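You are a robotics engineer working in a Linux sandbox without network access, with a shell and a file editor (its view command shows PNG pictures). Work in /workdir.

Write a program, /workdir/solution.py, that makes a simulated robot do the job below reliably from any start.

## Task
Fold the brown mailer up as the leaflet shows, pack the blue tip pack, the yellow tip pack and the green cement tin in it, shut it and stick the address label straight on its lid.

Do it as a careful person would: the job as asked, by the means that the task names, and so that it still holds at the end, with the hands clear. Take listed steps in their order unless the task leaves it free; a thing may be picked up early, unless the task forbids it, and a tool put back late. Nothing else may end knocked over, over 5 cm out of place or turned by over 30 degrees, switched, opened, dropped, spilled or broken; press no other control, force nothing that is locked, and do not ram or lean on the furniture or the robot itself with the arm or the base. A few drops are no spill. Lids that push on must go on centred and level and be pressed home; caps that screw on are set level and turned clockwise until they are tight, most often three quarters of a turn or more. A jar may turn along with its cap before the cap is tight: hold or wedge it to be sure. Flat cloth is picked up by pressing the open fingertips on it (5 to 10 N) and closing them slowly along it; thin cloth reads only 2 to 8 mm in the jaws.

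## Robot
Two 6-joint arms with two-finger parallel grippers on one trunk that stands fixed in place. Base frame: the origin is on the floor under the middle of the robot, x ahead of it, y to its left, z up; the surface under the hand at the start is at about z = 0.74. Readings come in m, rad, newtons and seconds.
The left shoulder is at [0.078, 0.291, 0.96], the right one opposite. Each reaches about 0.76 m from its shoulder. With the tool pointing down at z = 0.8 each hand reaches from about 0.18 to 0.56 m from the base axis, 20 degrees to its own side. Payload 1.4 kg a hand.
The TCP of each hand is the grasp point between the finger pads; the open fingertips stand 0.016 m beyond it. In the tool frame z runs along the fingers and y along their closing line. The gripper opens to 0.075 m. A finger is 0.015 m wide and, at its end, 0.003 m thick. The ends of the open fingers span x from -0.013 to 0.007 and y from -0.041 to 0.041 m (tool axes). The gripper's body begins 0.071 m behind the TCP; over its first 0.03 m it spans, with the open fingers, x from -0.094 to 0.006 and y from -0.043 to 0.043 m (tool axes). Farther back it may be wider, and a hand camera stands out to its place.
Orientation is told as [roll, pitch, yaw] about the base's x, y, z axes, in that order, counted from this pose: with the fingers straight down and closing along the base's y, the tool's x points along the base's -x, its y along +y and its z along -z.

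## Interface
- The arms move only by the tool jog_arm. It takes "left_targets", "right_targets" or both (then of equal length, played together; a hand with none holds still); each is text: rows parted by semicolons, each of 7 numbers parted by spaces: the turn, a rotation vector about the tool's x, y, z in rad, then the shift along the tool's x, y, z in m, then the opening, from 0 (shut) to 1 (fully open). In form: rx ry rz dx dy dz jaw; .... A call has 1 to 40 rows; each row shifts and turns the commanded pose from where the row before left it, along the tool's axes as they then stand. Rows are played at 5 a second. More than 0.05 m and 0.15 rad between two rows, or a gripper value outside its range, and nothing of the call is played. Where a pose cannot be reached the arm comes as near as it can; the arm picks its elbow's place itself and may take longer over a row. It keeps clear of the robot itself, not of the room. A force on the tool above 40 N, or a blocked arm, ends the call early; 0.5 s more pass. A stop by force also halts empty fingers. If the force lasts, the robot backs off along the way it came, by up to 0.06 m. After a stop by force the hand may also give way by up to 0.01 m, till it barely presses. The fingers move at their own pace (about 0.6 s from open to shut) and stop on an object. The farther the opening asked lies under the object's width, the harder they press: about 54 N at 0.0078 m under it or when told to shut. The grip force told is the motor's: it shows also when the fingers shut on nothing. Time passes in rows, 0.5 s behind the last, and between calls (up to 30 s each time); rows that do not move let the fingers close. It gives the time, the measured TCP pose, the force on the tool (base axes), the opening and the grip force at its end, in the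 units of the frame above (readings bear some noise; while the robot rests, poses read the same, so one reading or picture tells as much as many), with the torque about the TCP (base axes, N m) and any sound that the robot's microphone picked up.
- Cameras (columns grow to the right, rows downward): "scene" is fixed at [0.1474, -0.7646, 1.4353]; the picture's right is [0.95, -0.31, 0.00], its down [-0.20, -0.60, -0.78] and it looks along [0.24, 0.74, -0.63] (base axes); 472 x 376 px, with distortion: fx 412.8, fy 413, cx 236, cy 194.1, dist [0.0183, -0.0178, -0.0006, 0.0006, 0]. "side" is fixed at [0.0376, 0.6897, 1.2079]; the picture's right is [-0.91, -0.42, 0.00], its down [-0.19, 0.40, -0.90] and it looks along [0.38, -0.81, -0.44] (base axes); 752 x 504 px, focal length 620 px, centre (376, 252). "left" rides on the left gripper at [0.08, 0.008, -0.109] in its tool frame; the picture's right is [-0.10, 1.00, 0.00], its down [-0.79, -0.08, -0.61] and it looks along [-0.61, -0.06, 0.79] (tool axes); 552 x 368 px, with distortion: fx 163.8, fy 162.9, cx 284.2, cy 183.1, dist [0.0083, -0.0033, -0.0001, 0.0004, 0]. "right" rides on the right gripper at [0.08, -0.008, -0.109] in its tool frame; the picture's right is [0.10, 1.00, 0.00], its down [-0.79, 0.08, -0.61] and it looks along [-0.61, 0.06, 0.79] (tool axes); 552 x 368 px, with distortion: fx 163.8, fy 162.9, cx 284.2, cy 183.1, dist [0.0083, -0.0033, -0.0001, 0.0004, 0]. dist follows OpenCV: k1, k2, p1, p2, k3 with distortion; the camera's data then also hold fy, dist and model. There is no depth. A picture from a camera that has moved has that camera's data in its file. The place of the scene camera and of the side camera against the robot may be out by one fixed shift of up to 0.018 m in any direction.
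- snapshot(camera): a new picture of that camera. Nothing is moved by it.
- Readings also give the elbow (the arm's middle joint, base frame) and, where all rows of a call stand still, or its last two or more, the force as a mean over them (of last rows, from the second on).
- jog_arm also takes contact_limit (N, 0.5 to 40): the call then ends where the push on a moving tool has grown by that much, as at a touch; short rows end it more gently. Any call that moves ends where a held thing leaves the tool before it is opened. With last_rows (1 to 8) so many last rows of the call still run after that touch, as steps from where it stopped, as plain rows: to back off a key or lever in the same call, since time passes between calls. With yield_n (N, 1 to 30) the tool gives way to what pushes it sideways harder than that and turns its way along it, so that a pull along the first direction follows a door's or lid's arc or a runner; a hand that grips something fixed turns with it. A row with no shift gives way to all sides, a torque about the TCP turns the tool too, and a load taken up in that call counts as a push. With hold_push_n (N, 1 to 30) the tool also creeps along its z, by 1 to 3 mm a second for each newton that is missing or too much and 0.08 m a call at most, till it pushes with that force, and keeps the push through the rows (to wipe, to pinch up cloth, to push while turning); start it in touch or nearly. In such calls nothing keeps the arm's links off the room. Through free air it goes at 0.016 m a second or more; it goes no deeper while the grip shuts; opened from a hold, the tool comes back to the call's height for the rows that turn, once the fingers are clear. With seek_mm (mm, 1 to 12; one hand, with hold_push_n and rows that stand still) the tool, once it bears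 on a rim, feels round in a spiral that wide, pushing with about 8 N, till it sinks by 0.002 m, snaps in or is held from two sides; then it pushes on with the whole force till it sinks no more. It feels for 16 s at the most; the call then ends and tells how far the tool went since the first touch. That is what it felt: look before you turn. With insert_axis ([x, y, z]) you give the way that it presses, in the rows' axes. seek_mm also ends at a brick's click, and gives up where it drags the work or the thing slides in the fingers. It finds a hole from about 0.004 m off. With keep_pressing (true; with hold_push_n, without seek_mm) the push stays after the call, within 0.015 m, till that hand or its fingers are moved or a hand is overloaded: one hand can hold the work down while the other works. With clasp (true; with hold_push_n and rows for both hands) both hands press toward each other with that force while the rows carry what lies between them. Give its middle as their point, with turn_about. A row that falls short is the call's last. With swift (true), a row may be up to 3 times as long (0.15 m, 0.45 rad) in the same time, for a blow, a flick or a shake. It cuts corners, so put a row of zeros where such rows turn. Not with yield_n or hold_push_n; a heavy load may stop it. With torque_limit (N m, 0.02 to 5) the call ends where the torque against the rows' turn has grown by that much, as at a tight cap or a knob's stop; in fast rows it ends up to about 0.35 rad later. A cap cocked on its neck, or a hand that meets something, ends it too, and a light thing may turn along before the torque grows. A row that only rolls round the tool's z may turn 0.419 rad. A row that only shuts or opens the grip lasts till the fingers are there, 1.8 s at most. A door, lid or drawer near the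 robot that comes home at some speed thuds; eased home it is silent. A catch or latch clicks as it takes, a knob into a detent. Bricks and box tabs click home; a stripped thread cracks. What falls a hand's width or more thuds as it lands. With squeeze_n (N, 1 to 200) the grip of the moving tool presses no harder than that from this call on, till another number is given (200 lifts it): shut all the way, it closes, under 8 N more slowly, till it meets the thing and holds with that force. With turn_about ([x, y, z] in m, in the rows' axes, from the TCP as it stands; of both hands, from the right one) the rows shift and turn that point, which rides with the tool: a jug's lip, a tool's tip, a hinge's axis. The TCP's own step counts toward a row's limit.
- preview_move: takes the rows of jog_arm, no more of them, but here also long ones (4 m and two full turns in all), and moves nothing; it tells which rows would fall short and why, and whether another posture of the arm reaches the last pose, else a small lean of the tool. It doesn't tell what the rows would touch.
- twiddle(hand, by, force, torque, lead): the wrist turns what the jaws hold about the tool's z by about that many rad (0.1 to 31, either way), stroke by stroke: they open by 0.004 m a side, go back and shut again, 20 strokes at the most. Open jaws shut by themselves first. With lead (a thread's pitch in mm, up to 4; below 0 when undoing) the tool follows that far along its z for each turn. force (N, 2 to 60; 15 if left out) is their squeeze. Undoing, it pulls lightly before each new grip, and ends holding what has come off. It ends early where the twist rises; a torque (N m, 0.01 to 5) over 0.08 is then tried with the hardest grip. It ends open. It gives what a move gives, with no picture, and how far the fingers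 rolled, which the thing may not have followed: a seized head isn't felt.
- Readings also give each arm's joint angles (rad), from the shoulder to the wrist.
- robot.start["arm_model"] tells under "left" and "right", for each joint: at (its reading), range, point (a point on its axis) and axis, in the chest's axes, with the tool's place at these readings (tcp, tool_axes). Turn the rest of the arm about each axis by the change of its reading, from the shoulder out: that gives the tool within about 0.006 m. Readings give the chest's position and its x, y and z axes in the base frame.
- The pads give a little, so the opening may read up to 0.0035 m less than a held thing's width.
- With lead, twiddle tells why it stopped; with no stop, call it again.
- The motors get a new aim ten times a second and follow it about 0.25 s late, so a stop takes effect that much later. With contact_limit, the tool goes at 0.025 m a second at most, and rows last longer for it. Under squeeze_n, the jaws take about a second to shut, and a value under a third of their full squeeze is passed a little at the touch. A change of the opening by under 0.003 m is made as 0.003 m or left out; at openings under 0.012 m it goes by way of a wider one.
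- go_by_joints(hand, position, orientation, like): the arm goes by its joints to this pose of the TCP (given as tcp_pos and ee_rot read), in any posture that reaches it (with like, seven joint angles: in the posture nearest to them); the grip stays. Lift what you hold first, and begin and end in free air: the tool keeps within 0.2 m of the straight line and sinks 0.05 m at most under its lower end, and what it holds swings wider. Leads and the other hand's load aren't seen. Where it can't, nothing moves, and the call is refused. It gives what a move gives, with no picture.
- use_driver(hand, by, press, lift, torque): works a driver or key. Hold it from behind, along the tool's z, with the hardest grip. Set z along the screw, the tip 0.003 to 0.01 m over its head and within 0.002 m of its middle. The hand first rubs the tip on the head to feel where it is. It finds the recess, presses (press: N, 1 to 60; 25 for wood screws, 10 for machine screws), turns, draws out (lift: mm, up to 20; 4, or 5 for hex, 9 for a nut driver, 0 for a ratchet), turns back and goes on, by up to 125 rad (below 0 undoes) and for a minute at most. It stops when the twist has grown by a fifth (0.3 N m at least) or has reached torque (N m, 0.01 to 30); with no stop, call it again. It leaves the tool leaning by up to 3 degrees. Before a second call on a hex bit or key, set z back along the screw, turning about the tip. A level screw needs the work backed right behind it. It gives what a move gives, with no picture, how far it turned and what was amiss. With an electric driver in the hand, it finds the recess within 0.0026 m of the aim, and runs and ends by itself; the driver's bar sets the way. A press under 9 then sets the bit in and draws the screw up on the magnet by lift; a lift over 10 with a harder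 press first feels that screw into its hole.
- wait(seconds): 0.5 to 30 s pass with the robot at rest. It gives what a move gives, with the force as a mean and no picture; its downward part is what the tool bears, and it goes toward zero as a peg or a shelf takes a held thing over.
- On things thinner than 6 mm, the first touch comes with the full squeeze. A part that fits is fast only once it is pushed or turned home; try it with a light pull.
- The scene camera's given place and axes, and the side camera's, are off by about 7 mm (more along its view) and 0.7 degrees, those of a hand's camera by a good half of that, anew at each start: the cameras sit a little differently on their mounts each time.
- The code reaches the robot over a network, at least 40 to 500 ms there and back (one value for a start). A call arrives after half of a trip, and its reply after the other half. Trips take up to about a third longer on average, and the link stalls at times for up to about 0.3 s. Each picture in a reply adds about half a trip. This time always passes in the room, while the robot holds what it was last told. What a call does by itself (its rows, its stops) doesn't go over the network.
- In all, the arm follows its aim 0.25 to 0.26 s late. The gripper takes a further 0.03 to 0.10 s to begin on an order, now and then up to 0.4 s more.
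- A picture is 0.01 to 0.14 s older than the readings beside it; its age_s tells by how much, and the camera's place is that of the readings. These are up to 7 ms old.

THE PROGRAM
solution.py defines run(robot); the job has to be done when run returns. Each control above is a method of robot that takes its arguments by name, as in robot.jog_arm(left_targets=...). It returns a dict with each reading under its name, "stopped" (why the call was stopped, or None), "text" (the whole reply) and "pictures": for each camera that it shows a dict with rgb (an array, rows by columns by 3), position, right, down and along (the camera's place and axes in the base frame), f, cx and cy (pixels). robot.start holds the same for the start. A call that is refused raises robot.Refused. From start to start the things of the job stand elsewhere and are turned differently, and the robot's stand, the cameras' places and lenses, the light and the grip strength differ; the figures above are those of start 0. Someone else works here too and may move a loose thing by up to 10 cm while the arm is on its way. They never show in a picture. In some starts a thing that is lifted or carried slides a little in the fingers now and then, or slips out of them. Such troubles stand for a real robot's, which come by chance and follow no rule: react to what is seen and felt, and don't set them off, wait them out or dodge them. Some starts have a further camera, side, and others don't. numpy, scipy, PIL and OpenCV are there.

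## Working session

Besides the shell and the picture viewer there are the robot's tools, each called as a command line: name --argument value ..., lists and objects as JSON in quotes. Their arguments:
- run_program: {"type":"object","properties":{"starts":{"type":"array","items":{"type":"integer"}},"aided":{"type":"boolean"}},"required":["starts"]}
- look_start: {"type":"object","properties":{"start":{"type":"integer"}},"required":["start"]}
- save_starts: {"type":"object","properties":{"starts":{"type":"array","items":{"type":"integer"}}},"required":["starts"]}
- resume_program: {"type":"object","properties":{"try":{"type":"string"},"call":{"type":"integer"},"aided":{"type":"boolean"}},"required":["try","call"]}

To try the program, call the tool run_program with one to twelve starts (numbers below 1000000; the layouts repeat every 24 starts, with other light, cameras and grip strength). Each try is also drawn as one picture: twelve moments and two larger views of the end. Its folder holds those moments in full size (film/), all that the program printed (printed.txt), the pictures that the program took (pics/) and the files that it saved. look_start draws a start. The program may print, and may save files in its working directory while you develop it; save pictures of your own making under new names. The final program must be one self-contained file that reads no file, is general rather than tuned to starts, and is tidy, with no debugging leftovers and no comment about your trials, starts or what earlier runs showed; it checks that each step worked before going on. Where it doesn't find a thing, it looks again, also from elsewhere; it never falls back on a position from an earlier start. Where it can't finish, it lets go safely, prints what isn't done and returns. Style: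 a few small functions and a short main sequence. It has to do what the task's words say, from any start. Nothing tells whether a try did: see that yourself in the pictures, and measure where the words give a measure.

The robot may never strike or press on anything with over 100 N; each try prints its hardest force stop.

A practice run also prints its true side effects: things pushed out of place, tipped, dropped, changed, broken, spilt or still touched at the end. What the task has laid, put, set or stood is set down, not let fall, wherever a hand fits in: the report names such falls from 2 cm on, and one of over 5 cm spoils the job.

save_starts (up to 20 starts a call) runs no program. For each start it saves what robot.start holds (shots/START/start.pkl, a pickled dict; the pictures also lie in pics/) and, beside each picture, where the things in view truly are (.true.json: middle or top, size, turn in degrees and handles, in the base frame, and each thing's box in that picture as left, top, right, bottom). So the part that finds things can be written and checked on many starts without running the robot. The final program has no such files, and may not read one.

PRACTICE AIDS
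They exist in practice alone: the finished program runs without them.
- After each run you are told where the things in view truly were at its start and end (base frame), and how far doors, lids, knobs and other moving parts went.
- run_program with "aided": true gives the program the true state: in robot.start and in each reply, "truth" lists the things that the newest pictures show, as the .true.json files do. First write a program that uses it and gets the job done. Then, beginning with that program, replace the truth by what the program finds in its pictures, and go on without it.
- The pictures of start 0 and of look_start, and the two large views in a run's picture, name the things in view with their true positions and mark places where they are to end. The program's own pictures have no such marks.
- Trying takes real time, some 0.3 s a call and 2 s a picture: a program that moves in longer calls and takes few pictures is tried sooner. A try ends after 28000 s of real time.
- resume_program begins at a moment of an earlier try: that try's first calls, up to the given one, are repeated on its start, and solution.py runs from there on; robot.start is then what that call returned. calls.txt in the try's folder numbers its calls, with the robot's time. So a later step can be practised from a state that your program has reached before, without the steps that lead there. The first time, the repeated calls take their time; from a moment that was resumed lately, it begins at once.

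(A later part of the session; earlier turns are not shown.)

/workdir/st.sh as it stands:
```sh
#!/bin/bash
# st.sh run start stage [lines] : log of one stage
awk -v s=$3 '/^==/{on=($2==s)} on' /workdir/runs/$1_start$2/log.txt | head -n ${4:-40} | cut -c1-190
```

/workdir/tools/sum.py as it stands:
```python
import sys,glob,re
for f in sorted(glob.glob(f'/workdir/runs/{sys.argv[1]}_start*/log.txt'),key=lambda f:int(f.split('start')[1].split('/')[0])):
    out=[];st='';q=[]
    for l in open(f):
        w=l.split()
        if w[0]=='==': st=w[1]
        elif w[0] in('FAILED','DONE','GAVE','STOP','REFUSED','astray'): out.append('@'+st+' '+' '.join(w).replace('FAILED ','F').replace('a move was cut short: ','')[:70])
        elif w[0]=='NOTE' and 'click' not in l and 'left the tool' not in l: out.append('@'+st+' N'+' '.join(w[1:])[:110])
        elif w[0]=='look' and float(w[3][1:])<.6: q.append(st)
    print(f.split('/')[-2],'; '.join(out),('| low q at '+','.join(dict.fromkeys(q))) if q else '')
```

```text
truly, at the end (base frame, m): address label middle [0.4, -0.027, 0.815], turned -87.0 degrees; brown mailer right wall top middle [0.406, -0.101, 0.814], turned to 91.6 degrees (shut 90.0, open 0.0); brown mailer left wall top middle [0.397, 0.089, 0.814], turned to 91.8 degrees (shut 90.0, open 0.0); brown mailer right front ear middle [0.374, -0.103, 0.777], turned to 89.5 degrees (shut 90.0, open 0.0); brown mailer right outer wall middle [0.406, -0.105, 0.778], turned to 89.6 degrees (shut 90.0, open 0.0); brown mailer right lid wing middle [0.407, -0.092, 0.785], turned to 91.7 degrees (shut 90.0, open 0.0); brown mailer right inner wall middle [0.406, -0.098, 0.778], turned to 87.8 degrees (shut 90.0, open 0.0); brown mailer left outer wall middle [0.397, 0.092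, 0.778], turned to 89.6 degrees (shut 90.0, open 0.0); brown mailer left inner wall middle [0.397, 0.085, 0.778], turned to 87.6 degrees (shut 90.0, open 0.0); label feeder middle [0.565, -0.371, 0.777], turned -99.0 degrees; brown mailer lid middle [0.402, -0.006, 0.812], turned to 91.4 degrees (shut 90.0, open 0.0); brown mailer front wall middle [0.345, -0.009, 0.778], turned to 89.3 degrees (shut 90.0, open 0.0); brown mailer tuck flap middle [0.348, -0.009, 0.777], turned to 88.3 degrees (shut 90.0, open 0.0); white dye bottle middle [0.385, -0.58, 0.782], turned -90.0 degrees; brown mailer back wall middle [0.457, -0.004, 0.778], turned to 91.0 degrees (shut 90.0, open 0.0); dauber brush middle [0.495, -0.58, 0.778], turned 90.0 degrees
truly, parts that move: brown mailer right inner wall turns from 90 (shut) to 0 (open) degrees: 0 at the start, 0 to 136.6 on the way, 87.8 at the end; brown mailer right wall top turns from 90 (shut) to 0 (open) degrees: 0 at the start, -1.8 to 94.8 on the way, 91.6 at the end; brown mailer right front ear turns from 90 (shut) to 0 (open) degrees: -0 at the start, -6.5 to 156.7 on the way, 89.5 at the end; brown mailer right outer wall turns from 90 (shut) to 0 (open) degrees: -0 at the start, -0 to 90.4 on the way, 89.6 at the end; brown mailer right back ear turns from 90 (shut) to 0 (open) degrees: 0 at the start, 0 to 172 on the way, 89.5 at the end; brown mailer front wall turns from 90 (shut) to 0 (open) degrees: -0 at the start, -0 to 138.1 on the way, 89.3 at the end; brown mailer right lid wing turns from 90 (shut) to 0 (open) degrees: 0 at the start, 0 to 169.5 on the way, 91.7 at the end; brown mailer left front ear turns from 90 (shut) to 0 (open) degrees: -0 at the start, -5.6 to 156.1 on the way, 89.5 at the end

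start 108: the program ran to its end; ended at 1073 s after 688 calls; force stops 1, the hardest at 40 N; side effects: none; picture: runs/139_start108/film.png
truly, at the start (base frame, m): brown mailer middle [0.434, -0.084, 0.741], turned -81.0 degrees; blue tip pack middle [0.406, 0.234, 0.749], turned 107.0 degrees; brown mailer inside top [0.438, -0.083, 0.743], turned -81.0 degrees; yellow tip pack middle [0.589, 0.239, 0.749], turned 104.0 degrees; green cement tin middle [0.497, 0.234, 0.748], turned -135.0 degrees; address label middle [0.57, -0.384, 0.815], turned -115.0 degrees; brown mailer front wall middle [0.342, -0.098, 0.741], turned to -0.0 degrees (shut 90.0, open 0.0); brown mailer right front ear middle [0.362, -0.217, 0.741], turned to -0.0 degrees (shut 90.0, open 0.0); brown mailer left front ear middle [0.324, 0.021, 0.741], turned to -0.0 degrees (shut 90.0, open 0.0); brown mailer right outer wall middle [0.455, -0.217, 0.741], turned to -0.0 degrees (shut 90.0, open 0.0); brown mailer left outer wall middle [0.412, 0.05, 0.741], turned to -0.0 degrees (shut 90.0, open 0.0); brown mailer right wall top middle [0.461, -0.256, 0.741], turned to 0.0 degrees (shut 90.0, open 0.0); brown mailer left wall top middle [0.406, 0.089, 0.741], turned to 0.0 degrees (shut 90.0, open 0.0); brown mailer back wall middle [0.526, -0.069, 0.741], turned to -0.0 degrees (shut 90.0, open 0.0); brown mailer right inner wall middle [0.467, -0.295, 0.741], turned to 0.0 degrees (shut 90.0, open 0.0); brown mailer right back ear middle [0.543, -0.188, 0.741], turned to 0.0 degrees (shut 90.0, open 0.0)
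truly, at the end (base frame, m): address label middle [0.44, -0.023, 0.814], turned -90.0 degrees; brown mailer right wall top middle [0.434, -0.1, 0.815], turned to 89.7 degrees (shut 90.0, open 0.0); brown mailer left wall top middle [0.436, 0.09, 0.814], turned to 92.0 degrees (shut 90.0, open 0.0); brown mailer right front ear middle [0.402, -0.099, 0.777], turned to 89.5 degrees (shut 90.0, open 0.0); brown mailer right outer wall middle [0.433, -0.103, 0.778], turned to 89.6 degrees (shut 90.0, open 0.0); brown mailer left outer wall middle [0.436, 0.094, 0.778], turned to 89.6 degrees (shut 90.0, open 0.0); brown mailer right lid wing middle [0.436, -0.092, 0.785], turned to 89.2 degrees (shut 90.0, open 0.0); brown mailer right inner wall middle [0.434, -0.096, 0.779], turned to 89.8 degrees (shut 90.0, open 0.0); brown mailer left inner wall middle [0.436, 0.087, 0.778], turned to 87.4 degrees (shut 90.0, open 0.0); label feeder middle [0.594, -0.395, 0.777], turned -115.0 degrees; brown mailer lid middle [0.435, -0.005, 0.812], turned to 91.4 degrees (shut 90.0, open 0.0); brown mailer front wall middle [0.378, -0.004, 0.778], turned to 89.3 degrees (shut 90.0, open 0.0); brown mailer tuck flap middle [0.381, -0.004, 0.777], turned to 88.3 degrees (shut 90.0, open 0.0); white dye bottle middle [0.385, -0.63, 0.782], turned -90.0 degrees; brown mailer back wall middle [0.491, -0.006, 0.778], turned to 91.0 degrees (shut 90.0, open 0.0); dauber brush middle [0.495, -0.63, 0.778], turned 90.0 degrees
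truly, parts that move: brown mailer front wall turns from 90 (shut) to 0 (open) degrees: -0 at the start, -0 to 138.4 on the way, 89.3 at the end; brown mailer right front ear turns from 90 (shut) to 0 (open) degrees: -0 at the start, -6.9 to 156.4 on the way, 89.5 at the end; brown mailer left front ear turns from 90 (shut) to 0 (open) degrees: -0 at the start, -5.9 to 156.4 on the way, 89.5 at the end; brown mailer right outer wall turns from 90 (shut) to 0 (open) degrees: -0 at the start, -0 to 90.4 on the way, 89.6 at the end; brown mailer left outer wall turns from 90 (shut) to 0 (open) degrees: -0 at the start, -0 to 90.4 on the way, 89.6 at the end; brown mailer right wall top turns from 90 (shut) to 0 (open) degrees: 0 at the start, -1.3 to 91 on the way, 89.7 at the end; brown mailer left wall top turns from 90 (shut) to 0 (open) degrees: 0 at the start, -2 to 94.2 on the way, 92 at the end; brown mailer back wall turns from 90 (shut) to 0 (open) degrees: -0 at the start, -0.1 to 91.1 on the way, 91 at the end
Trying again, as a move was cut short: stopped in row 5 (right hand): the force on the tool passed its limit at 40 N (the readings are from after the stop); the commanded pose is now the measured one.
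Trying again, as the left hand missed its grip.

start 109: the program ran to its end; ended at 1005 s after 710 calls; force stops 0; side effects: none; picture: runs/139_start109/film.png
truly, at the start (base frame, m): brown mailer middle [0.393, -0.047, 0.741], turned -57.0 degrees; blue tip pack middle [0.483, 0.269, 0.749], turned 6.0 degrees; brown mailer inside top [0.396, -0.045, 0.743], turned -57.0 degrees; yellow tip pack middle [0.682, 0.186, 0.749], turned -80.0 degrees; green cement tin middle [0.599, 0.242, 0.748], turned -159.0 degrees; address label middle [0.545, -0.369, 0.815], turned -109.0 degrees; brown mailer left inner wall middle [0.276, 0.132, 0.741], turned to 0.0 degrees (shut 90.0, open 0.0); brown mailer left wall top middle [0.297, 0.099, 0.741], turned to 0.0 degrees (shut 90.0, open 0.0); brown mailer left back ear middle [0.404, 0.104, 0.741], turned to 0.0 degrees (shut 90.0, open 0.0); brown mailer left outer wall middle [0.319, 0.066, 0.741], turned to -0.0 degrees (shut 90.0, open 0.0); brown mailer left lid wing middle [0.484, 0.149, 0.741], turned to 0.0 degrees (shut 90.0, open 0.0); brown mailer front wall middle [0.315, -0.098, 0.741], turned to -0.0 degrees (shut 90.0, open 0.0); brown mailer left front ear middle [0.25, 0.004, 0.741], turned to -0.0 degrees (shut 90.0, open 0.0); brown mailer right front ear middle [0.382, -0.198, 0.741], turned to -0.0 degrees (shut 90.0, open 0.0); brown mailer back wall middle [0.471, 0.004, 0.741], turned to -0.0 degrees (shut 90.0, open 0.0); brown mailer lid middle [0.547, 0.054, 0.741], turned to -0.0 degrees (shut 90.0, open 0.0)
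truly, at the end (base frame, m): brown mailer middle [0.402, -0.006, 0.741], turned -88.0 degrees; address label middle [0.399, -0.026, 0.815], turned -89.0 degrees; brown mailer right wall top middle [0.405, -0.101, 0.814], turned to 91.9 degrees (shut 90.0, open 0.0); brown mailer left wall top middle [0.4, 0.089, 0.814], turned to 91.9 degrees (shut 90.0, open 0.0); brown mailer right front ear middle [0.373, -0.102, 0.777], turned to 89.5 degrees (shut 90.0, open 0.0); brown mailer right outer wall middle [0.405, -0.104, 0.778], turned to 89.6 degrees (shut 90.0, open 0.0); brown mailer left outer wall middle [0.399, 0.093, 0.778], turned to 89.6 degrees (shut 90.0, open 0.0); brown mailer right lid wing middle [0.406, -0.093, 0.785], turned to 89.2 degrees (shut 90.0, open 0.0); brown mailer right inner wall middle [0.405, -0.097, 0.778], turned to 87.5 degrees (shut 90.0, open 0.0); brown mailer left inner wall middle [0.4, 0.085, 0.778], turned to 87.5 degrees (shut 90.0, open 0.0); white dye bottle middle [0.335, -0.58, 0.782], turned -90.0 degrees; label feeder middle [0.569, -0.377, 0.777], turned -109.0 degrees; brown mailer lid middle [0.402, -0.006, 0.812], turned to 91.4 degrees (shut 90.0, open 0.0); brown mailer front wall middle [0.345, -0.008, 0.778], turned to 89.3 degrees (shut 90.0, open 0.0); brown mailer tuck flap middle [0.348, -0.007, 0.777], turned to 88.2 degrees (shut 90.0, open 0.0); dauber brush middle [0.445, -0.58, 0.778], turned 90.0 degrees
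truly, parts that move: brown mailer left inner wall turns from 90 (shut) to 0 (open) degrees: 0 at the start, 0 to 138 on the way, 87.5 at the end; brown mailer left wall top turns from 90 (shut) to 0 (open) degrees: 0 at the start, -1.7 to 94.9 on the way, 91.9 at the end; brown mailer left back ear turns from 90 (shut) to 0 (open) degrees: 0 at the start, 0 to 172 on the way, 89.5 at the end; brown mailer left outer wall turns from 90 (shut) to 0 (open) degrees: -0 at the start, -0 to 90.4 on the way, 89.6 at the end; brown mailer left lid wing turns from 90 (shut) to 0 (open) degrees: 0 at the start, 0 to 167.3 on the way, 89.2 at the end; brown mailer front wall turns from 90 (shut) to 0 (open) degrees: -0 at the start, -0 to 138.1 on the way, 89.3 at the end; brown mailer left front ear turns from 90 (shut) to 0 (open) degrees: -0 at the start, -5.6 to 156.8 on the way, 89.5 at the end; brown mailer right front ear turns from 90 (shut) to 0 (open) degrees: -0 at the start, -6.4 to 157.2 on the way, 89.5 at the end
Trying again, as a move was cut short: stopped in row 9 (left hand): the arm was blocked (hand on something outside); the commanded pose is now the measured one.
Trying again, as a move was cut short: stopped in row 9 (left hand): the arm was blocked (hand on something outside); the commanded pose is now the measured one.
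Trying again, as a move was cut short: stopped in row 2 (left hand): the arm was blocked (hand on something outside); the commanded pose is now the measured one.

start 110: the program ran to its end; ended at 1055 s after 657 calls; force stops 0; side effects: none; picture: runs/139_start110/film.png
truly, at the start (base frame, m): brown mailer middle [0.392, 0.033, 0.741], turned -65.0 degrees; blue tip pack middle [0.456, 0.353, 0.749], turned 115.0 degrees; brown mailer inside top [0.396, 0.035, 0.743], turned -65.0 degrees; yellow tip pack middle [0.653, 0.332, 0.749], turned -21.0 degrees; green cement tin middle [0.76, 0.339, 0.748], turned -170.0 degrees; address label middle [0.599, -0.198, 0.815], turned -81.0 degrees; brown mailer front wall middle [0.308, -0.005, 0.741], turned to -0.0 degrees (shut 90.0, open 0.0); brown mailer right front ear middle [0.359, -0.114, 0.741], turned to -0.0 degrees (shut 90.0, open 0.0); brown mailer left front ear middle [0.259, 0.105, 0.741], turned to -0.0 degrees (shut 90.0, open 0.0); brown mailer right outer wall middle [0.448, -0.089, 0.741], turned to -0.0 degrees (shut 90.0, open 0.0); brown mailer right wall top middle [0.465, -0.126, 0.741], turned to 0.0 degrees (shut 90.0, open 0.0); brown mailer left outer wall middle [0.336, 0.156, 0.741], turned to -0.0 degrees (shut 90.0, open 0.0); brown mailer back wall middle [0.477, 0.072, 0.741], turned to -0.0 degrees (shut 90.0, open 0.0); brown mailer right inner wall middle [0.481, -0.161, 0.741], turned to 0.0 degrees (shut 90.0, open 0.0); brown mailer left wall top middle [0.319, 0.192, 0.741], turned to 0.0 degrees (shut 90.0, open 0.0); brown mailer right back ear middle [0.525, -0.038, 0.741], turned to 0.0 degrees (shut 90.0, open 0.0)
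truly, at the end (base frame, m): address label middle [0.416, -0.019, 0.815], turned -92.0 degrees; brown mailer left wall top middle [0.415, 0.093, 0.815], turned to 89.7 degrees (shut 90.0, open 0.0); white dye bottle middle [0.385, -0.48, 0.782], turned -90.0 degrees; brown mailer right wall top middle [0.413, -0.098, 0.814], turned to 91.7 degrees (shut 90.0, open 0.0); brown mailer right front ear middle [0.381, -0.097, 0.777], turned to 89.5 degrees (shut 90.0, open 0.0); brown mailer left outer wall middle [0.415, 0.096, 0.778], turned to 89.6 degrees (shut 90.0, open 0.0); brown mailer right outer wall middle [0.413, -0.101, 0.778], turned to 89.6 degrees (shut 90.0, open 0.0); brown mailer left inner wall middle [0.415, 0.089, 0.779], turned to 89.7 degrees (shut 90.0, open 0.0); brown mailer right lid wing middle [0.415, -0.09, 0.785], turned to 89.2 degrees (shut 90.0, open 0.0); brown mailer right inner wall middle [0.413, -0.094, 0.778], turned to 87.7 degrees (shut 90.0, open 0.0); dauber brush middle [0.495, -0.48, 0.778], turned 90.0 degrees; brown mailer lid middle [0.414, -0.002, 0.812], turned to 91.4 degrees (shut 90.0, open 0.0); brown polish tin middle [0.385, -0.57, 0.757], turned 90.0 degrees; brown mailer front wall middle [0.357, -0.002, 0.778], turned to 89.3 degrees (shut 90.0, open 0.0); brown mailer tuck flap middle [0.36, -0.002, 0.777], turned to 88.3 degrees (shut 90.0, open 0.0); brown mailer back wall middle [0.47, -0.003, 0.778], turned to 91.0 degrees (shut 90.0, open 0.0)
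truly, parts that move: brown mailer front wall turns from 90 (shut) to 0 (open) degrees: -0 at the start, -0 to 138.6 on the way, 89.3 at the end; brown mailer right front ear turns from 90 (shut) to 0 (open) degrees: -0 at the start, -6.9 to 156.6 on the way, 89.5 at the end; brown mailer left front ear turns from 90 (shut) to 0 (open) degrees: -0 at the start, -6.1 to 155.9 on the way, 89.5 at the end; brown mailer right outer wall turns from 90 (shut) to 0 (open) degrees: -0 at the start, -0 to 90.4 on the way, 89.6 at the end; brown mailer right wall top turns from 90 (shut) to 0 (open) degrees: 0 at the start, -1.7 to 94.9 on the way, 91.7 at the end; brown mailer left outer wall turns from 90 (shut) to 0 (open) degrees: -0 at the start, -0 to 90.4 on the way, 89.6 at the end; brown mailer back wall turns from 90 (shut) to 0 (open) degrees: -0 at the start, -0.1 to 91.1 on the way, 91 at the end; brown mailer right inner wall turns from 90 (shut) to 0 (open) degrees: 0 at the start, 0 to 135.3 on the way, 87.7 at the end

start 111: the program ran to its end; ended at 1184 s after 635 calls; force stops 0; side effects: none; picture: runs/139_start111/film.png
truly, at the start (base frame, m): brown mailer middle [0.41, -0.035, 0.741], turned -73.0 degrees; blue tip pack middle [0.408, 0.296, 0.749], turned 3.0 degrees; brown mailer inside top [0.414, -0.034, 0.743], turned -73.0 degrees; yellow tip pack middle [0.469, 0.226, 0.749], turned -2.0 degrees; green cement tin middle [0.578, 0.285, 0.748], turned -112.0 degrees; address label middle [0.278, -0.305, 0.815], turned -68.0 degrees; brown mailer left inner wall middle [0.348, 0.169, 0.741], turned to 0.0 degrees (shut 90.0, open 0.0); brown mailer left wall top middle [0.359, 0.132, 0.741], turned to 0.0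 degrees (shut 90.0, open 0.0); brown mailer left outer wall middle [0.371, 0.094, 0.741], turned to -0.0 degrees (shut 90.0, open 0.0); brown mailer front wall middle [0.321, -0.062, 0.741], turned to 0.0 degrees (shut 90.0, open 0.0); brown mailer left back ear middle [0.463, 0.106, 0.741], turned to 0.0 degrees (shut 90.0, open 0.0); brown mailer left front ear middle [0.287, 0.053, 0.741], turned to -0.0 degrees (shut 90.0, open 0.0); brown mailer right front ear middle [0.357, -0.177, 0.741], turned to -0.0 degrees (shut 90.0, open 0.0); brown mailer left lid wing middle [0.553, 0.127, 0.741], turned to 0.0 degrees (shut 90.0, open 0.0); label feeder middle [0.302, -0.296, 0.777], turned -68.0 degrees; brown mailer right outer wall middle [0.449, -0.165, 0.741], turned to -0.0 degrees (shut 90.0, open 0.0)
truly, at the end (base frame, m): brown mailer middle [0.427, -0.002, 0.741], turned -52.0 degrees; address label middle [0.439, -0.018, 0.815], turned -53.0 degrees; label feeder middle [0.302, -0.296, 0.777], turned -68.0 degrees; brown mailer left wall top middle [0.369, 0.073, 0.814], turned to 91.8 degrees (shut 90.0, open 0.0); brown mailer left outer wall middle [0.367, 0.076, 0.778], turned to 89.6 degrees (shut 90.0, open 0.0); brown mailer left lid wing middle [0.375, 0.068, 0.785], turned to 89.2 degrees (shut 90.0, open 0.0); brown mailer left inner wall middle [0.371, 0.07, 0.778], turned to 87.6 degrees (shut 90.0, open 0.0); brown mailer right front ear middle [0.46, -0.097, 0.777], turned to 89.5 degrees (shut 90.0, open 0.0); brown mailer right wall top middle [0.485, -0.078, 0.814], turned to 92.1 degrees (shut 90.0, open 0.0); brown mailer front wall middle [0.382, -0.037, 0.778], turned to 89.3 degrees (shut 90.0, open 0.0); white dye bottle middle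 [0.285, -0.58, 0.782], turned -90.0 degrees; brown mailer tuck flap middle [0.384, -0.035, 0.777], turned to 88.2 degrees (shut 90.0, open 0.0); brown mailer right lid wing middle [0.482, -0.07, 0.785], turned to 89.7 degrees (shut 90.0, open 0.0); brown mailer right outer wall middle [0.487, -0.08, 0.778], turned to 89.6 degrees (shut 90.0, open 0.0); brown mailer right inner wall middle [0.483, -0.075, 0.778], turned to 87.3 degrees (shut 90.0, open 0.0); dauber brush middle [0.395, -0.58, 0.778], turned 90.0 degrees
truly, parts that move: brown mailer left inner wall turns from 90 (shut) to 0 (open) degrees: 0 at the start, 0 to 138.2 on the way, 87.6 at the end; brown mailer left wall top turns from 90 (shut) to 0 (open) degrees: 0 at the start, -3.6 to 94.9 on the way, 91.8 at the end; brown mailer left outer wall turns from 90 (shut) to 0 (open) degrees: -0 at the start, -0 to 90.4 on the way, 89.6 at the end; brown mailer front wall turns from 90 (shut) to 0 (open) degrees: 0 at the start, 0 to 138.1 on the way, 89.3 at the end; brown mailer left back ear turns from 90 (shut) to 0 (open) degrees: 0 at the start, 0 to 172 on the way, 89.5 at the end; brown mailer left front ear turns from 90 (shut) to 0 (open) degrees: -0 at the start, -5.6 to 156 on the way, 89.5 at the end; brown mailer right front ear turns from 90 (shut) to 0 (open) degrees: -0 at the start, -6.9 to 156.6 on the way, 89.5 at the end; brown mailer left lid wing turns from 90 (shut) to 0 (open) degrees: 0 at the start, 0 to 162.5 on the way, 89.2 at the end

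start 112: the program ran to its end; ended at 790 s after 397 calls; force stops 0; side effects: parcel left front ear is still touched; parcel right back ear is still touched; parcel right front ear is still touched; picture: runs/139_start112/film.png
truly, at the start (base frame, m): brown mailer middle [0.345, 0.038, 0.741], turned -104.0 degrees; blue tip pack middle [0.487, 0.39, 0.749], turned 175.0 degrees; brown mailer inside top [0.349, 0.037, 0.743], turned -104.0 degrees; yellow tip pack middle [0.533, 0.248, 0.749], turned 47.0 degrees; green cement tin middle [0.645, 0.288, 0.748], turned 135.0 degrees; address label middle [0.391, -0.273, 0.815], turned -78.0 degrees; brown mailer right front ear middle [0.227, -0.056, 0.741], turned to -0.0 degrees (shut 90.0, open 0.0); brown mailer right outer wall middle [0.312, -0.093, 0.741], turned to -0.0 degrees (shut 90.0, open 0.0); brown mailer right wall top middle [0.302, -0.131, 0.741], turned to 0.0 degrees (shut 90.0, open 0.0); brown mailer right inner wall middle [0.292, -0.169, 0.741], turned to 0.0 degrees (shut 90.0, open 0.0); brown mailer front wall middle [0.255, 0.061, 0.741], turned to -0.0 degrees (shut 90.0, open 0.0); brown mailer left front ear middle [0.286, 0.177, 0.741], turned to -0.0 degrees (shut 90.0, open 0.0); brown mailer left inner wall middle [0.398, 0.245, 0.741], turned to 0.0 degrees (shut 90.0, open 0.0); brown mailer left wall top middle [0.388, 0.207, 0.741], turned to 0.0 degrees (shut 90.0, open 0.0); brown mailer right back ear middle [0.404, -0.101, 0.741], turned to 0.0 degrees (shut 90.0, open 0.0); brown mailer left outer wall middle [0.378, 0.169, 0.741], turned to -0.0 degrees (shut 90.0, open 0.0)
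truly, at the end (base frame, m): brown mailer middle [0.377, 0.039, 0.741], turned -78.0 degrees; blue tip pack middle [0.487, 0.39, 0.749], turned 175.0 degrees; brown mailer inside top [0.381, 0.04, 0.743], turned -78.0 degrees; yellow tip pack middle [0.551, 0.309, 0.749], turned 47.0 degrees; green cement tin middle [0.645, 0.288, 0.748], turned 135.0 degrees; address label middle [0.391, -0.273, 0.815], turned -78.0 degrees; brown mailer right back ear middle [0.427, -0.044, 0.776], turned to 97.9 degrees (shut 90.0, open 0.0); brown mailer right outer wall middle [0.405, -0.089, 0.758], turned to 26.3 degrees (shut 90.0, open 0.0); brown mailer left front ear middle [0.315, 0.124, 0.782], turned to 87.5 degrees (shut 90.0, open 0.0); brown mailer right front ear middle [0.356, -0.066, 0.782], turned to 82.5 degrees (shut 90.0, open 0.0); brown mailer left back ear middle [0.387, 0.138, 0.776], turned to 90.0 degrees (shut 90.0, open 0.0); brown mailer left outer wall middle [0.35, 0.163, 0.765], turned to 39.3 degrees (shut 90.0, open 0.0); brown mailer left wall top middle [0.343, 0.193, 0.79], turned to -0.8 degrees (shut 90.0, open 0.0); brown mailer left lid wing middle [0.405, 0.162, 0.869], turned to 0.7 degrees (shut 90.0, open 0.0); brown mailer right wall top middle [0.413, -0.124, 0.776], turned to 2.7 degrees (shut 90.0, open 0.0); brown mailer left inner wall middle [0.339, 0.214, 0.822], turned to 19.0 degrees (shut 90.0, open 0.0)
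truly, parts that move: brown mailer right front ear turns from 90 (shut) to 0 (open) degrees: -0 at the start, -6.3 to 157 on the way, 82.5 at the end; brown mailer right outer wall turns from 90 (shut) to 0 (open) degrees: -0 at the start, -0 to 84.5 on the way, 26.3 at the end; brown mailer right wall top turns from 90 (shut) to 0 (open) degrees: 0 at the start, -0.4 to 15.8 on the way, 2.7 at the end; brown mailer right inner wall turns from 90 (shut) to 0 (open) degrees: 0 at the start, 0 to 68.1 on the way, 23.4 at the end; brown mailer front wall turns from 90 (shut) to 0 (open) degrees: -0 at the start, -0 to 138.1 on the way, 72 at the end; brown mailer left front ear turns from 90 (shut) to 0 (open) degrees: -0 at the start, -5.5 to 157.1 on the way, 87.5 at the end; brown mailer left inner wall turns from 90 (shut) to 0 (open) degrees: 0 at the start, 0 to 68.5 on the way, 19 at the end; brown mailer left wall top turns from 90 (shut) to 0 (open) degrees: 0 at the start, -3.5 to 13.5 on the way, -0.8 at the end
Trying again, as the mailer has moved.
Trying again, as the fingertips have missed the ears.
Trying again, as the fingertips have missed the ears.
FAILED at stage 12 the fingertips have missed the ears

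start 113: the program ran to its end; ended at 913 s after 616 calls; force stops 0; side effects: none; picture: runs/139_start113/film.png
truly, at the start (base frame, m): brown mailer middle [0.451, 0.073, 0.741], turned -114.0 degrees; blue tip pack middle [0.385, 0.319, 0.749], turned -45.0 degrees; brown mailer inside top [0.454, 0.071, 0.743], turned -114.0 degrees; yellow tip pack middle [0.746, 0.346, 0.749], turned 0.0 degrees; green cement tin middle [0.69, 0.236, 0.748], turned -110.0 degrees; address label middle [0.535, -0.326, 0.815], turned -97.0 degrees; brown mailer right front ear middle [0.318, 0.0, 0.741], turned to -0.0 degrees (shut 90.0, open 0.0); brown mailer left front ear middle [0.415, 0.22, 0.741], turned to -0.0 degrees (shut 90.0, open 0.0); brown mailer front wall middle [0.366, 0.111, 0.741], turned to -0.0 degrees (shut 90.0, open 0.0); brown mailer right wall top middle [0.38, -0.087, 0.741], turned to 0.0 degrees (shut 90.0, open 0.0); brown mailer right outer wall middle [0.396, -0.05, 0.741], turned to -0.0 degrees (shut 90.0, open 0.0); brown mailer right inner wall middle [0.364, -0.123, 0.741], turned to 0.0 degrees (shut 90.0, open 0.0); brown mailer left outer wall middle [0.505, 0.196, 0.741], turned to -0.0 degrees (shut 90.0, open 0.0); brown mailer left wall top middle [0.521, 0.233, 0.741], turned to 0.0 degrees (shut 90.0, open 0.0); brown mailer left inner wall middle [0.537, 0.269, 0.741], turned to 0.0 degrees (shut 90.0, open 0.0); brown mailer right back ear middle [0.486, -0.074, 0.741], turned to 0.0 degrees (shut 90.0, open 0.0)
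truly, at the end (base frame, m): address label middle [0.393, -0.032, 0.815], turned -89.0 degrees; brown mailer right wall top middle [0.394, -0.106, 0.814], turned to 92.4 degrees (shut 90.0, open 0.0); brown mailer left wall top middle [0.395, 0.084, 0.814], turned to 92.1 degrees (shut 90.0, open 0.0); brown mailer right front ear middle [0.363, -0.106, 0.777], turned to 89.5 degrees (shut 90.0, open 0.0); brown mailer right outer wall middle [0.394, -0.11, 0.778], turned to 89.6 degrees (shut 90.0, open 0.0); brown mailer right lid wing middle [0.396, -0.098, 0.785], turned to 89.2 degrees (shut 90.0, open 0.0); brown mailer right inner wall middle [0.394, -0.102, 0.778], turned to 87.0 degrees (shut 90.0, open 0.0); brown mailer left outer wall middle [0.395, 0.087, 0.778], turned to 89.6 degrees (shut 90.0, open 0.0); brown mailer left inner wall middle [0.395, 0.08, 0.778], turned to 87.4 degrees (shut 90.0, open 0.0); white dye bottle middle [0.435, -0.53, 0.782], turned -90.0 degrees; label feeder middle [0.561, -0.329, 0.777], turned -97.0 degrees; brown mailer lid middle [0.395, -0.011, 0.812], turned to 91.4 degrees (shut 90.0, open 0.0); brown mailer front wall middle [0.338, -0.011, 0.778], turned to 89.4 degrees (shut 90.0, open 0.0); brown mailer tuck flap middle [0.341, -0.011, 0.777], turned to 88.2 degrees (shut 90.0, open 0.0); brown mailer back wall middle [0.45, -0.011, 0.778], turned to 91.0 degrees (shut 90.0, open 0.0); dauber brush middle [0.545, -0.53, 0.778], turned 90.0 degrees
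truly, parts that move: brown mailer right front ear turns from 90 (shut) to 0 (open) degrees: -0 at the start, -7.7 to 156.1 on the way, 89.5 at the end; brown mailer left front ear turns from 90 (shut) to 0 (open) degrees: -0 at the start, -6.4 to 157 on the way, 89.5 at the end; brown mailer front wall turns from 90 (shut) to 0 (open) degrees: -0 at the start, -0 to 138.3 on the way, 89.4 at the end; brown mailer right wall top turns from 90 (shut) to 0 (open) degrees: 0 at the start, -3.5 to 94.5 on the way, 92.4 at the end; brown mailer right outer wall turns from 90 (shut) to 0 (open) degrees: -0 at the start, -0 to 90.4 on the way, 89.6 at the end; brown mailer right inner wall turns from 90 (shut) to 0 (open) degrees: 0 at the start, 0 to 138.2 on the way, 87 at the end; brown mailer left outer wall turns from 90 (shut) to 0 (open) degrees: -0 at the start, -0 to 90.4 on the way, 89.6 at the end; brown mailer left wall top turns from 90 (shut) to 0 (open) degrees: 0 at the start, -3.5 to 94.8 on the way, 92.1 at the end
```

```bash
cd /workdir && python3 tools/sum.py 139 | cut -c1-220
```

```text
139_start102 @7 astray 158 r [70 37 49] d[0 2 1] F[0 0 -1] w29.9; @11 astray 286 r [98 83 85] d[3 1 2] F[0 -1 0] w29.9; @16 N455 left hand out of reach, approached as far as the arm can: row 5 (row 5: the arm would meet 
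139_start103 @10 astray 255 r [180 -3 150] d[0 -2 -2] F[0 0 1] w50.3; @16 astray 443 l [-272 332 66] d[2 1 0] F[0 1 0] w51.0 | [398 -4 741] -90 ; @20 astray 580 r [78 20 128] d[2 8 2] F[0 0 -1] w30.0 | [429 5 741] -48 ti
139_start104 @16 astray 463 l [-224 274 68] d[0 1 3] F[1 2 -1] w49.8 | [400 -88 741] -9; @22 DONE 1029.7 
139_start105 @12 astray 305 l [-94 84 73] d[1 -2 -6] F[-1 -1 2] w30.0 | [408 -47 742] -; @20 astray 583 l [4 31 120] d[-1 -1 -1] F[-1 -1 1] w30.4 | [407 -11 741] -; @20 astray 593 l [-1 59 125] d[8 14 -2] F[-2 -2 1] w40.
139_start106 @22 DONE 1041.1 
139_start107 @12 astray 298 l [-96 91 80] d[-2 1 1] F[0 -1 1] w30.1 | [408 -8 741] -90 ; @22 DONE 1069.3 
139_start108 @4 N86 stopped in row 5 (right hand): the force on the tool passed its limit at 40 N (the readings are from after ; @4 F88 stopped in row 5 (right hand): the force on the tool passed its li; @4 astray 91 l [
139_start109 @8 N222 stopped in row 9 (left hand): the arm was blocked (hand on something outside); the commanded pose is now t; @8 F224 stopped in row 9 (left hand): the arm was blocked (hand on someth; @8 astray 246 l 
139_start110 @22 DONE 1054.4 
139_start111 @18 astray 512 r [108 -31 212] d[-1 0 1] F[1 -1 -1] w14.1 | [398 -8 741] -; @20 astray 597 l [7 44 123] d[2 0 2] F[0 0 -1] w29.5 | [427 -2 741] -52 ti; @22 astray 630 l [9 18 217] d[3 2 2] F[-1 0 0] w75.0 | 
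139_start112 @12 astray 317 l [-106 100 76] d[1 -1 -1] F[0 -1 2] w30.2 | [396 63 742] -; @12 astray 328 r [98 58 97] d[3 -3 1] F[1 0 1] w30.0 | [395 65 741] -90 ti; @12 astray 342 l [-148 -19 135] d[-47 12 18] F[8 -2 0] 
139_start113 @20 astray 588 l [-10 51 131] d[2 5 1] F[0 0 -1] w39.6 | [395 -11 741] -90; @22 DONE 913.0 
```

```bash
cd /workdir && cat src/i_pack.py && ./st.sh 139 102 16 60 | cut -c1-220
```

```text
# ---------------------------------------------------------------- packing

def filling(name):
    """Spheres that fill an item, about its middle."""
    size = np.array(SIZES[name])
    return np.array([(*np.array([i, j, 0]) * (size / 2 - .009), .011) for i, j in product(np.linspace(-1, 1, 4), (-1, 0, 1))])


class Packer(Folder):
    def grips(self, name):
        """Ways to take an item off the table that fit the hand into the mailer too: the grip and its tilt."""
        centre, yaw = self.place_of(name)
        for heading, tilt in product(range(0, 360, 20) if name == TIN else (yaw - 90, yaw + 90), (22, 26, 30, 34, 38)):
            offset = np.interp(tilt, [20, 40], [-.022, .012]) * (name != TIN)
            yield Aim(centre * [1, 1, 0] + turn(Z, heading) @ V * offset + .007 * Z, leaning(tilt, heading), OPEN), tilt

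    def best_grip(self, name):
        """The index of the best of the grips, or None if there is no room for any."""
        options = [(abs(tilt - 30) / 100, [aim, aim.by(Z * .06)]) for aim, tilt in self.grips(name)]
        with suppress(Failed):
            best = self.rank('left', options, [{}], [name])[0]
            return best.index if best.grade > .3 else None

    def handy(self, name, goal):
        """Whether the hand could grip an item that lies fore and aft at a place."""
        item = self.things[name]
        self.things[name] = item.moved(*goal[:2], 0)
        choice, self.things[name] = self.best_grip(name), item
        return choice is not None

    def fetch(self, name):
        """Slides an item to where the hand can grip it, beside the mailer. If the lid is in the way, the mailer makes way meanwhile."""
        def room(goal):
            return min(self.best_handle(name, goal, True).margins[3], .015)
        beside = laid_at([self.state[POSE]], np.linspace([-.13, -.08, 0], [-.13, .08, 0], 9))
        goals = self.refuges(name, beside, np.array([.39, self.state[POSE][1] + .22, TABLE]), True)[:40]
        goals = list(islice(filter(partial(self.handy, name), goals), 8))
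        if not goals:
            raise Failed(f'there is no room to fetch the {name}')
        if max(map(room, goals)) < .01:
            self.tow(self.home - V * np.clip(self.home[1] - self.things[LABEL].centre[1] - .26, .03, .09))
            self.park('right')
        self.shift(name, max(goals, key=room), True)
        self.look('left', 'scene')
        self.settle()
        self.park('right')

    def pick_up(self, name):
        """Takes an item off the table; if it is out of reach, it is slid closer first."""
        self.locate(name)
        for _ in range(3):
            if self.best_grip(name) is None:
                self.fetch(name)
        choice = self.best_grip(name)
        if choice is None:
            raise Failed(f'there is no room to grip the {name}')
        self.approach('left', list(self.grips(name))[choice][0].by(Z * .05), look=False)
        yaw = self.things[name].yaw
        self.sight('left', name)
        self.things[name] = self.things[name]._replace(yaw=yaw + (self.things[name].yaw - yaw + 90) % 180 - 90)
        (grip, self.tilt), width = list(self.grips(name))[choice], SIZES[name][1]
        self.move(left=[grip.by(Z * .04), grip.by(Z * .01), grip] + [grip.but(jaw=width - .012)] * 4, step=.012, squeeze=12)
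        self.grasped('left', width - .005, width + .003)
        (centre, yaw), load = self.place_of(name), filling(name)
        load[:, :3] = (load[:, :3] @ turn(Z, yaw).T + centre - grip.tcp) @ grip.R
        self.arms['left'].load, self.loads['left'] = load, Load(self.goal['left'], width - .005, width + .003)
        del self.things[name]
        self.move(left=self.aim('left').by(Z * .04))

    def pack(self, name, u, floor):
        """Takes an item off the table and sets it down in the mailer."""
        if self.carries('left') and separation(self.state[POSE], self.home) > .03:
            self.put_back()
        if not self.carries('left'):
            self.settle()
            self.park('right')
            if name not in self.things and self.inside(name):
                return
            self.pick_up(name)
        width = SIZES[name][1]
        down = Aim([u, np.interp(self.tilt, [20, 40], [-.019, .015]), floor + .007], leaning(self.tilt), width - .012)
        above = down.but(p=[*down.p[:2], .105])
        self.approach('left', above.but(p=[-.2, down.p[1] - .03, .105]))
        self.move(left=[above.by(-V * .012), above.but(p=[*down.p[:2], .088])], step=.03)
        if self.look('left') > .012:
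            raise Failed('the mailer has moved')
        self.grasped('left', width - .005, width + .003)
        self.move(left=[down.by(Z * .006), down.but(force=-2 * Z)], step=.008)
        self.trace('down', 'left')
        if self.felt('left').p[2] > down.p[2] + .02:
            self.move(left=above)
            raise Failed(f'the {name} has caught on the mailer')
        self.unload('left')
        free = down.but(jaw=width + .007)
        self.move(left=[down, free, free, above.but(jaw=free.jaw)], step=.015)
        if not self.inside(name):
            raise Failed(f'the {name} is not in the mailer')

    def inside(self, name):
        """Looks into the mailer from above, and tells whether an item's colour shows against the card's."""
        self.watch('left', np.array([0, -.005, .02]), Z)
        self.look('left')
        view, (R, t) = self.view('left'), self.pose
        mouth = np.linspace(-.085, .085, 120)[:, None, None] * U + np.linspace(-.052, .052, 74)[:, None] * V + Z * .02
        red, green, blue = (sample(np.log(view.rgb[..., k] + 8), view.project(mouth @ R.T + t)) for k in range(3))
        green, blue = (tint - np.nanpercentile(tint, 30) for tint in (green - red, blue - red))
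        area = {BLUE: (blue > .8) & (blue - green > .4), YELLOW: green - blue > .25, TIN: (green > .4) & (blue - green < .15)}[name].mean()
        self.trace('inside', name, area)
        return area > .025

    def pack_all(self):
        """Two items go side by side on the floor, the third on top of them."""
        along, waiting = self.pose[0][:, 0], list(ITEMS)
        self.home = self.state[POSE] - along * self.state[POSE][1] / along[1]
        for u, floor in (.034, CARD), (-.034, CARD), (0, .021):
            waiting.sort(key=lambda name: (self.best_grip(name) is None, self.things[name].centre[0]))
            self.persist(partial(self.pack, waiting.pop(0), u, floor), tries=5)
== 16 pack green cement tin call 435 t 701.5
  found gct 0.32 [705 113] 0 err [-3 -3] -29.2
  pair 54 54 0.46 [21 106 11 306] 0.46 [21 106 11 306] [99]
  found gct 0.44 [705 113] 0 err [-3 -2] -29.2
  found gct 0.26 [370 227] 0 err [-2 -1] -29.2
  look 452 lsS q0.58 n191 [334 9] -49.0 err[-2 6] -0.2 
  look 454 l q0.70 n166 [332 3] -49.7 err[-4 0] -0.9 
  NOTE 455 left hand out of reach, approached as far as the arm can: row 5 (row 5: the arm would meet the robot's body; short by 0.008 m and 0.0 rad)
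  anchor 456 left [-1 0 0] 0.9
  anchor 457 right [0 0 0] 1.7
  FAILED 457 a move was cut short: out of reach
  look 463 lrsS q0.93 n556 [332 5] -50.0 err[-1 1] -0.2 LI2(1)
  look 467 lrsS q0.93 n560 [332 6] -50.0 err[0 1] -0.3 
  look 469 l q0.87 n170 [332 5] -50.0 err[-1 0] -0.2 
  NOTE 470 left hand out of reach, approached as far as the arm can: row 5 (row 5: the arm would meet the robot's body; short by 0.008 m and 0.0 rad)
  anchor 471 left [0 0 0] 0.9
  anchor 472 right [0 0 0] 1.8
  FAILED 472 a move was cut short: out of reach
  look 478 lrsS q0.92 n554 [333 5] -50.0 err[0 1] -0.2 
  look 482 lrsS q0.93 n551 [333 5] -50.0 err[0 1] -0.2 
  look 484 l q0.82 n170 [332 5] -50.0 err[-1 0] -0.2 
  NOTE 485 left hand out of reach, approached as far as the arm can: row 5 (row 5: the arm would meet the robot's body; short by 0.01 m and 0.0 rad)
  anchor 486 left [-1 0 0] 0.9
  anchor 487 right [0 0 0] 1.7
  FAILED 487 a move was cut short: out of reach
  look 493 lrsS q0.94 n552 [332 6] -50.0 err[0 1] -0.2 
  look 497 lrsS q0.94 n563 [332 6] -50.1 err[0 1] -0.3 
  look 499 l q0.82 n172 [332 5] -49.9 err[-1 1] -0.1 
  NOTE 500 left hand out of reach, approached as far as the arm can: row 5 (row 5: the arm would meet the robot's body; short by 0.01 m and 0.0 rad)
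  anchor 501 left [-1 0 0] 0.9
  anchor 502 right [0 0 0] 1.8
  FAILED 502 a move was cut short: out of reach
  look 508 lrsS q0.94 n554 [332 6] -50.1 err[0 1] -0.3 
  look 512 lrsS q0.94 n550 [332 6] -50.1 err[0 1] -0.4 
  look 514 l q0.81 n171 [331 6] -50.1 err[-1 1] -0.3 
  NOTE 515 left hand out of reach, approached as far as the arm can: row 5 (row 5: the arm would meet the robot's body; short by 0.009 m and 0.0 rad)
  anchor 516 left [0 0 0] 0.9
  anchor 517 right [0 0 0] 1.7
  FAILED 517 a move was cut short: out of reach
GAVE UP
```

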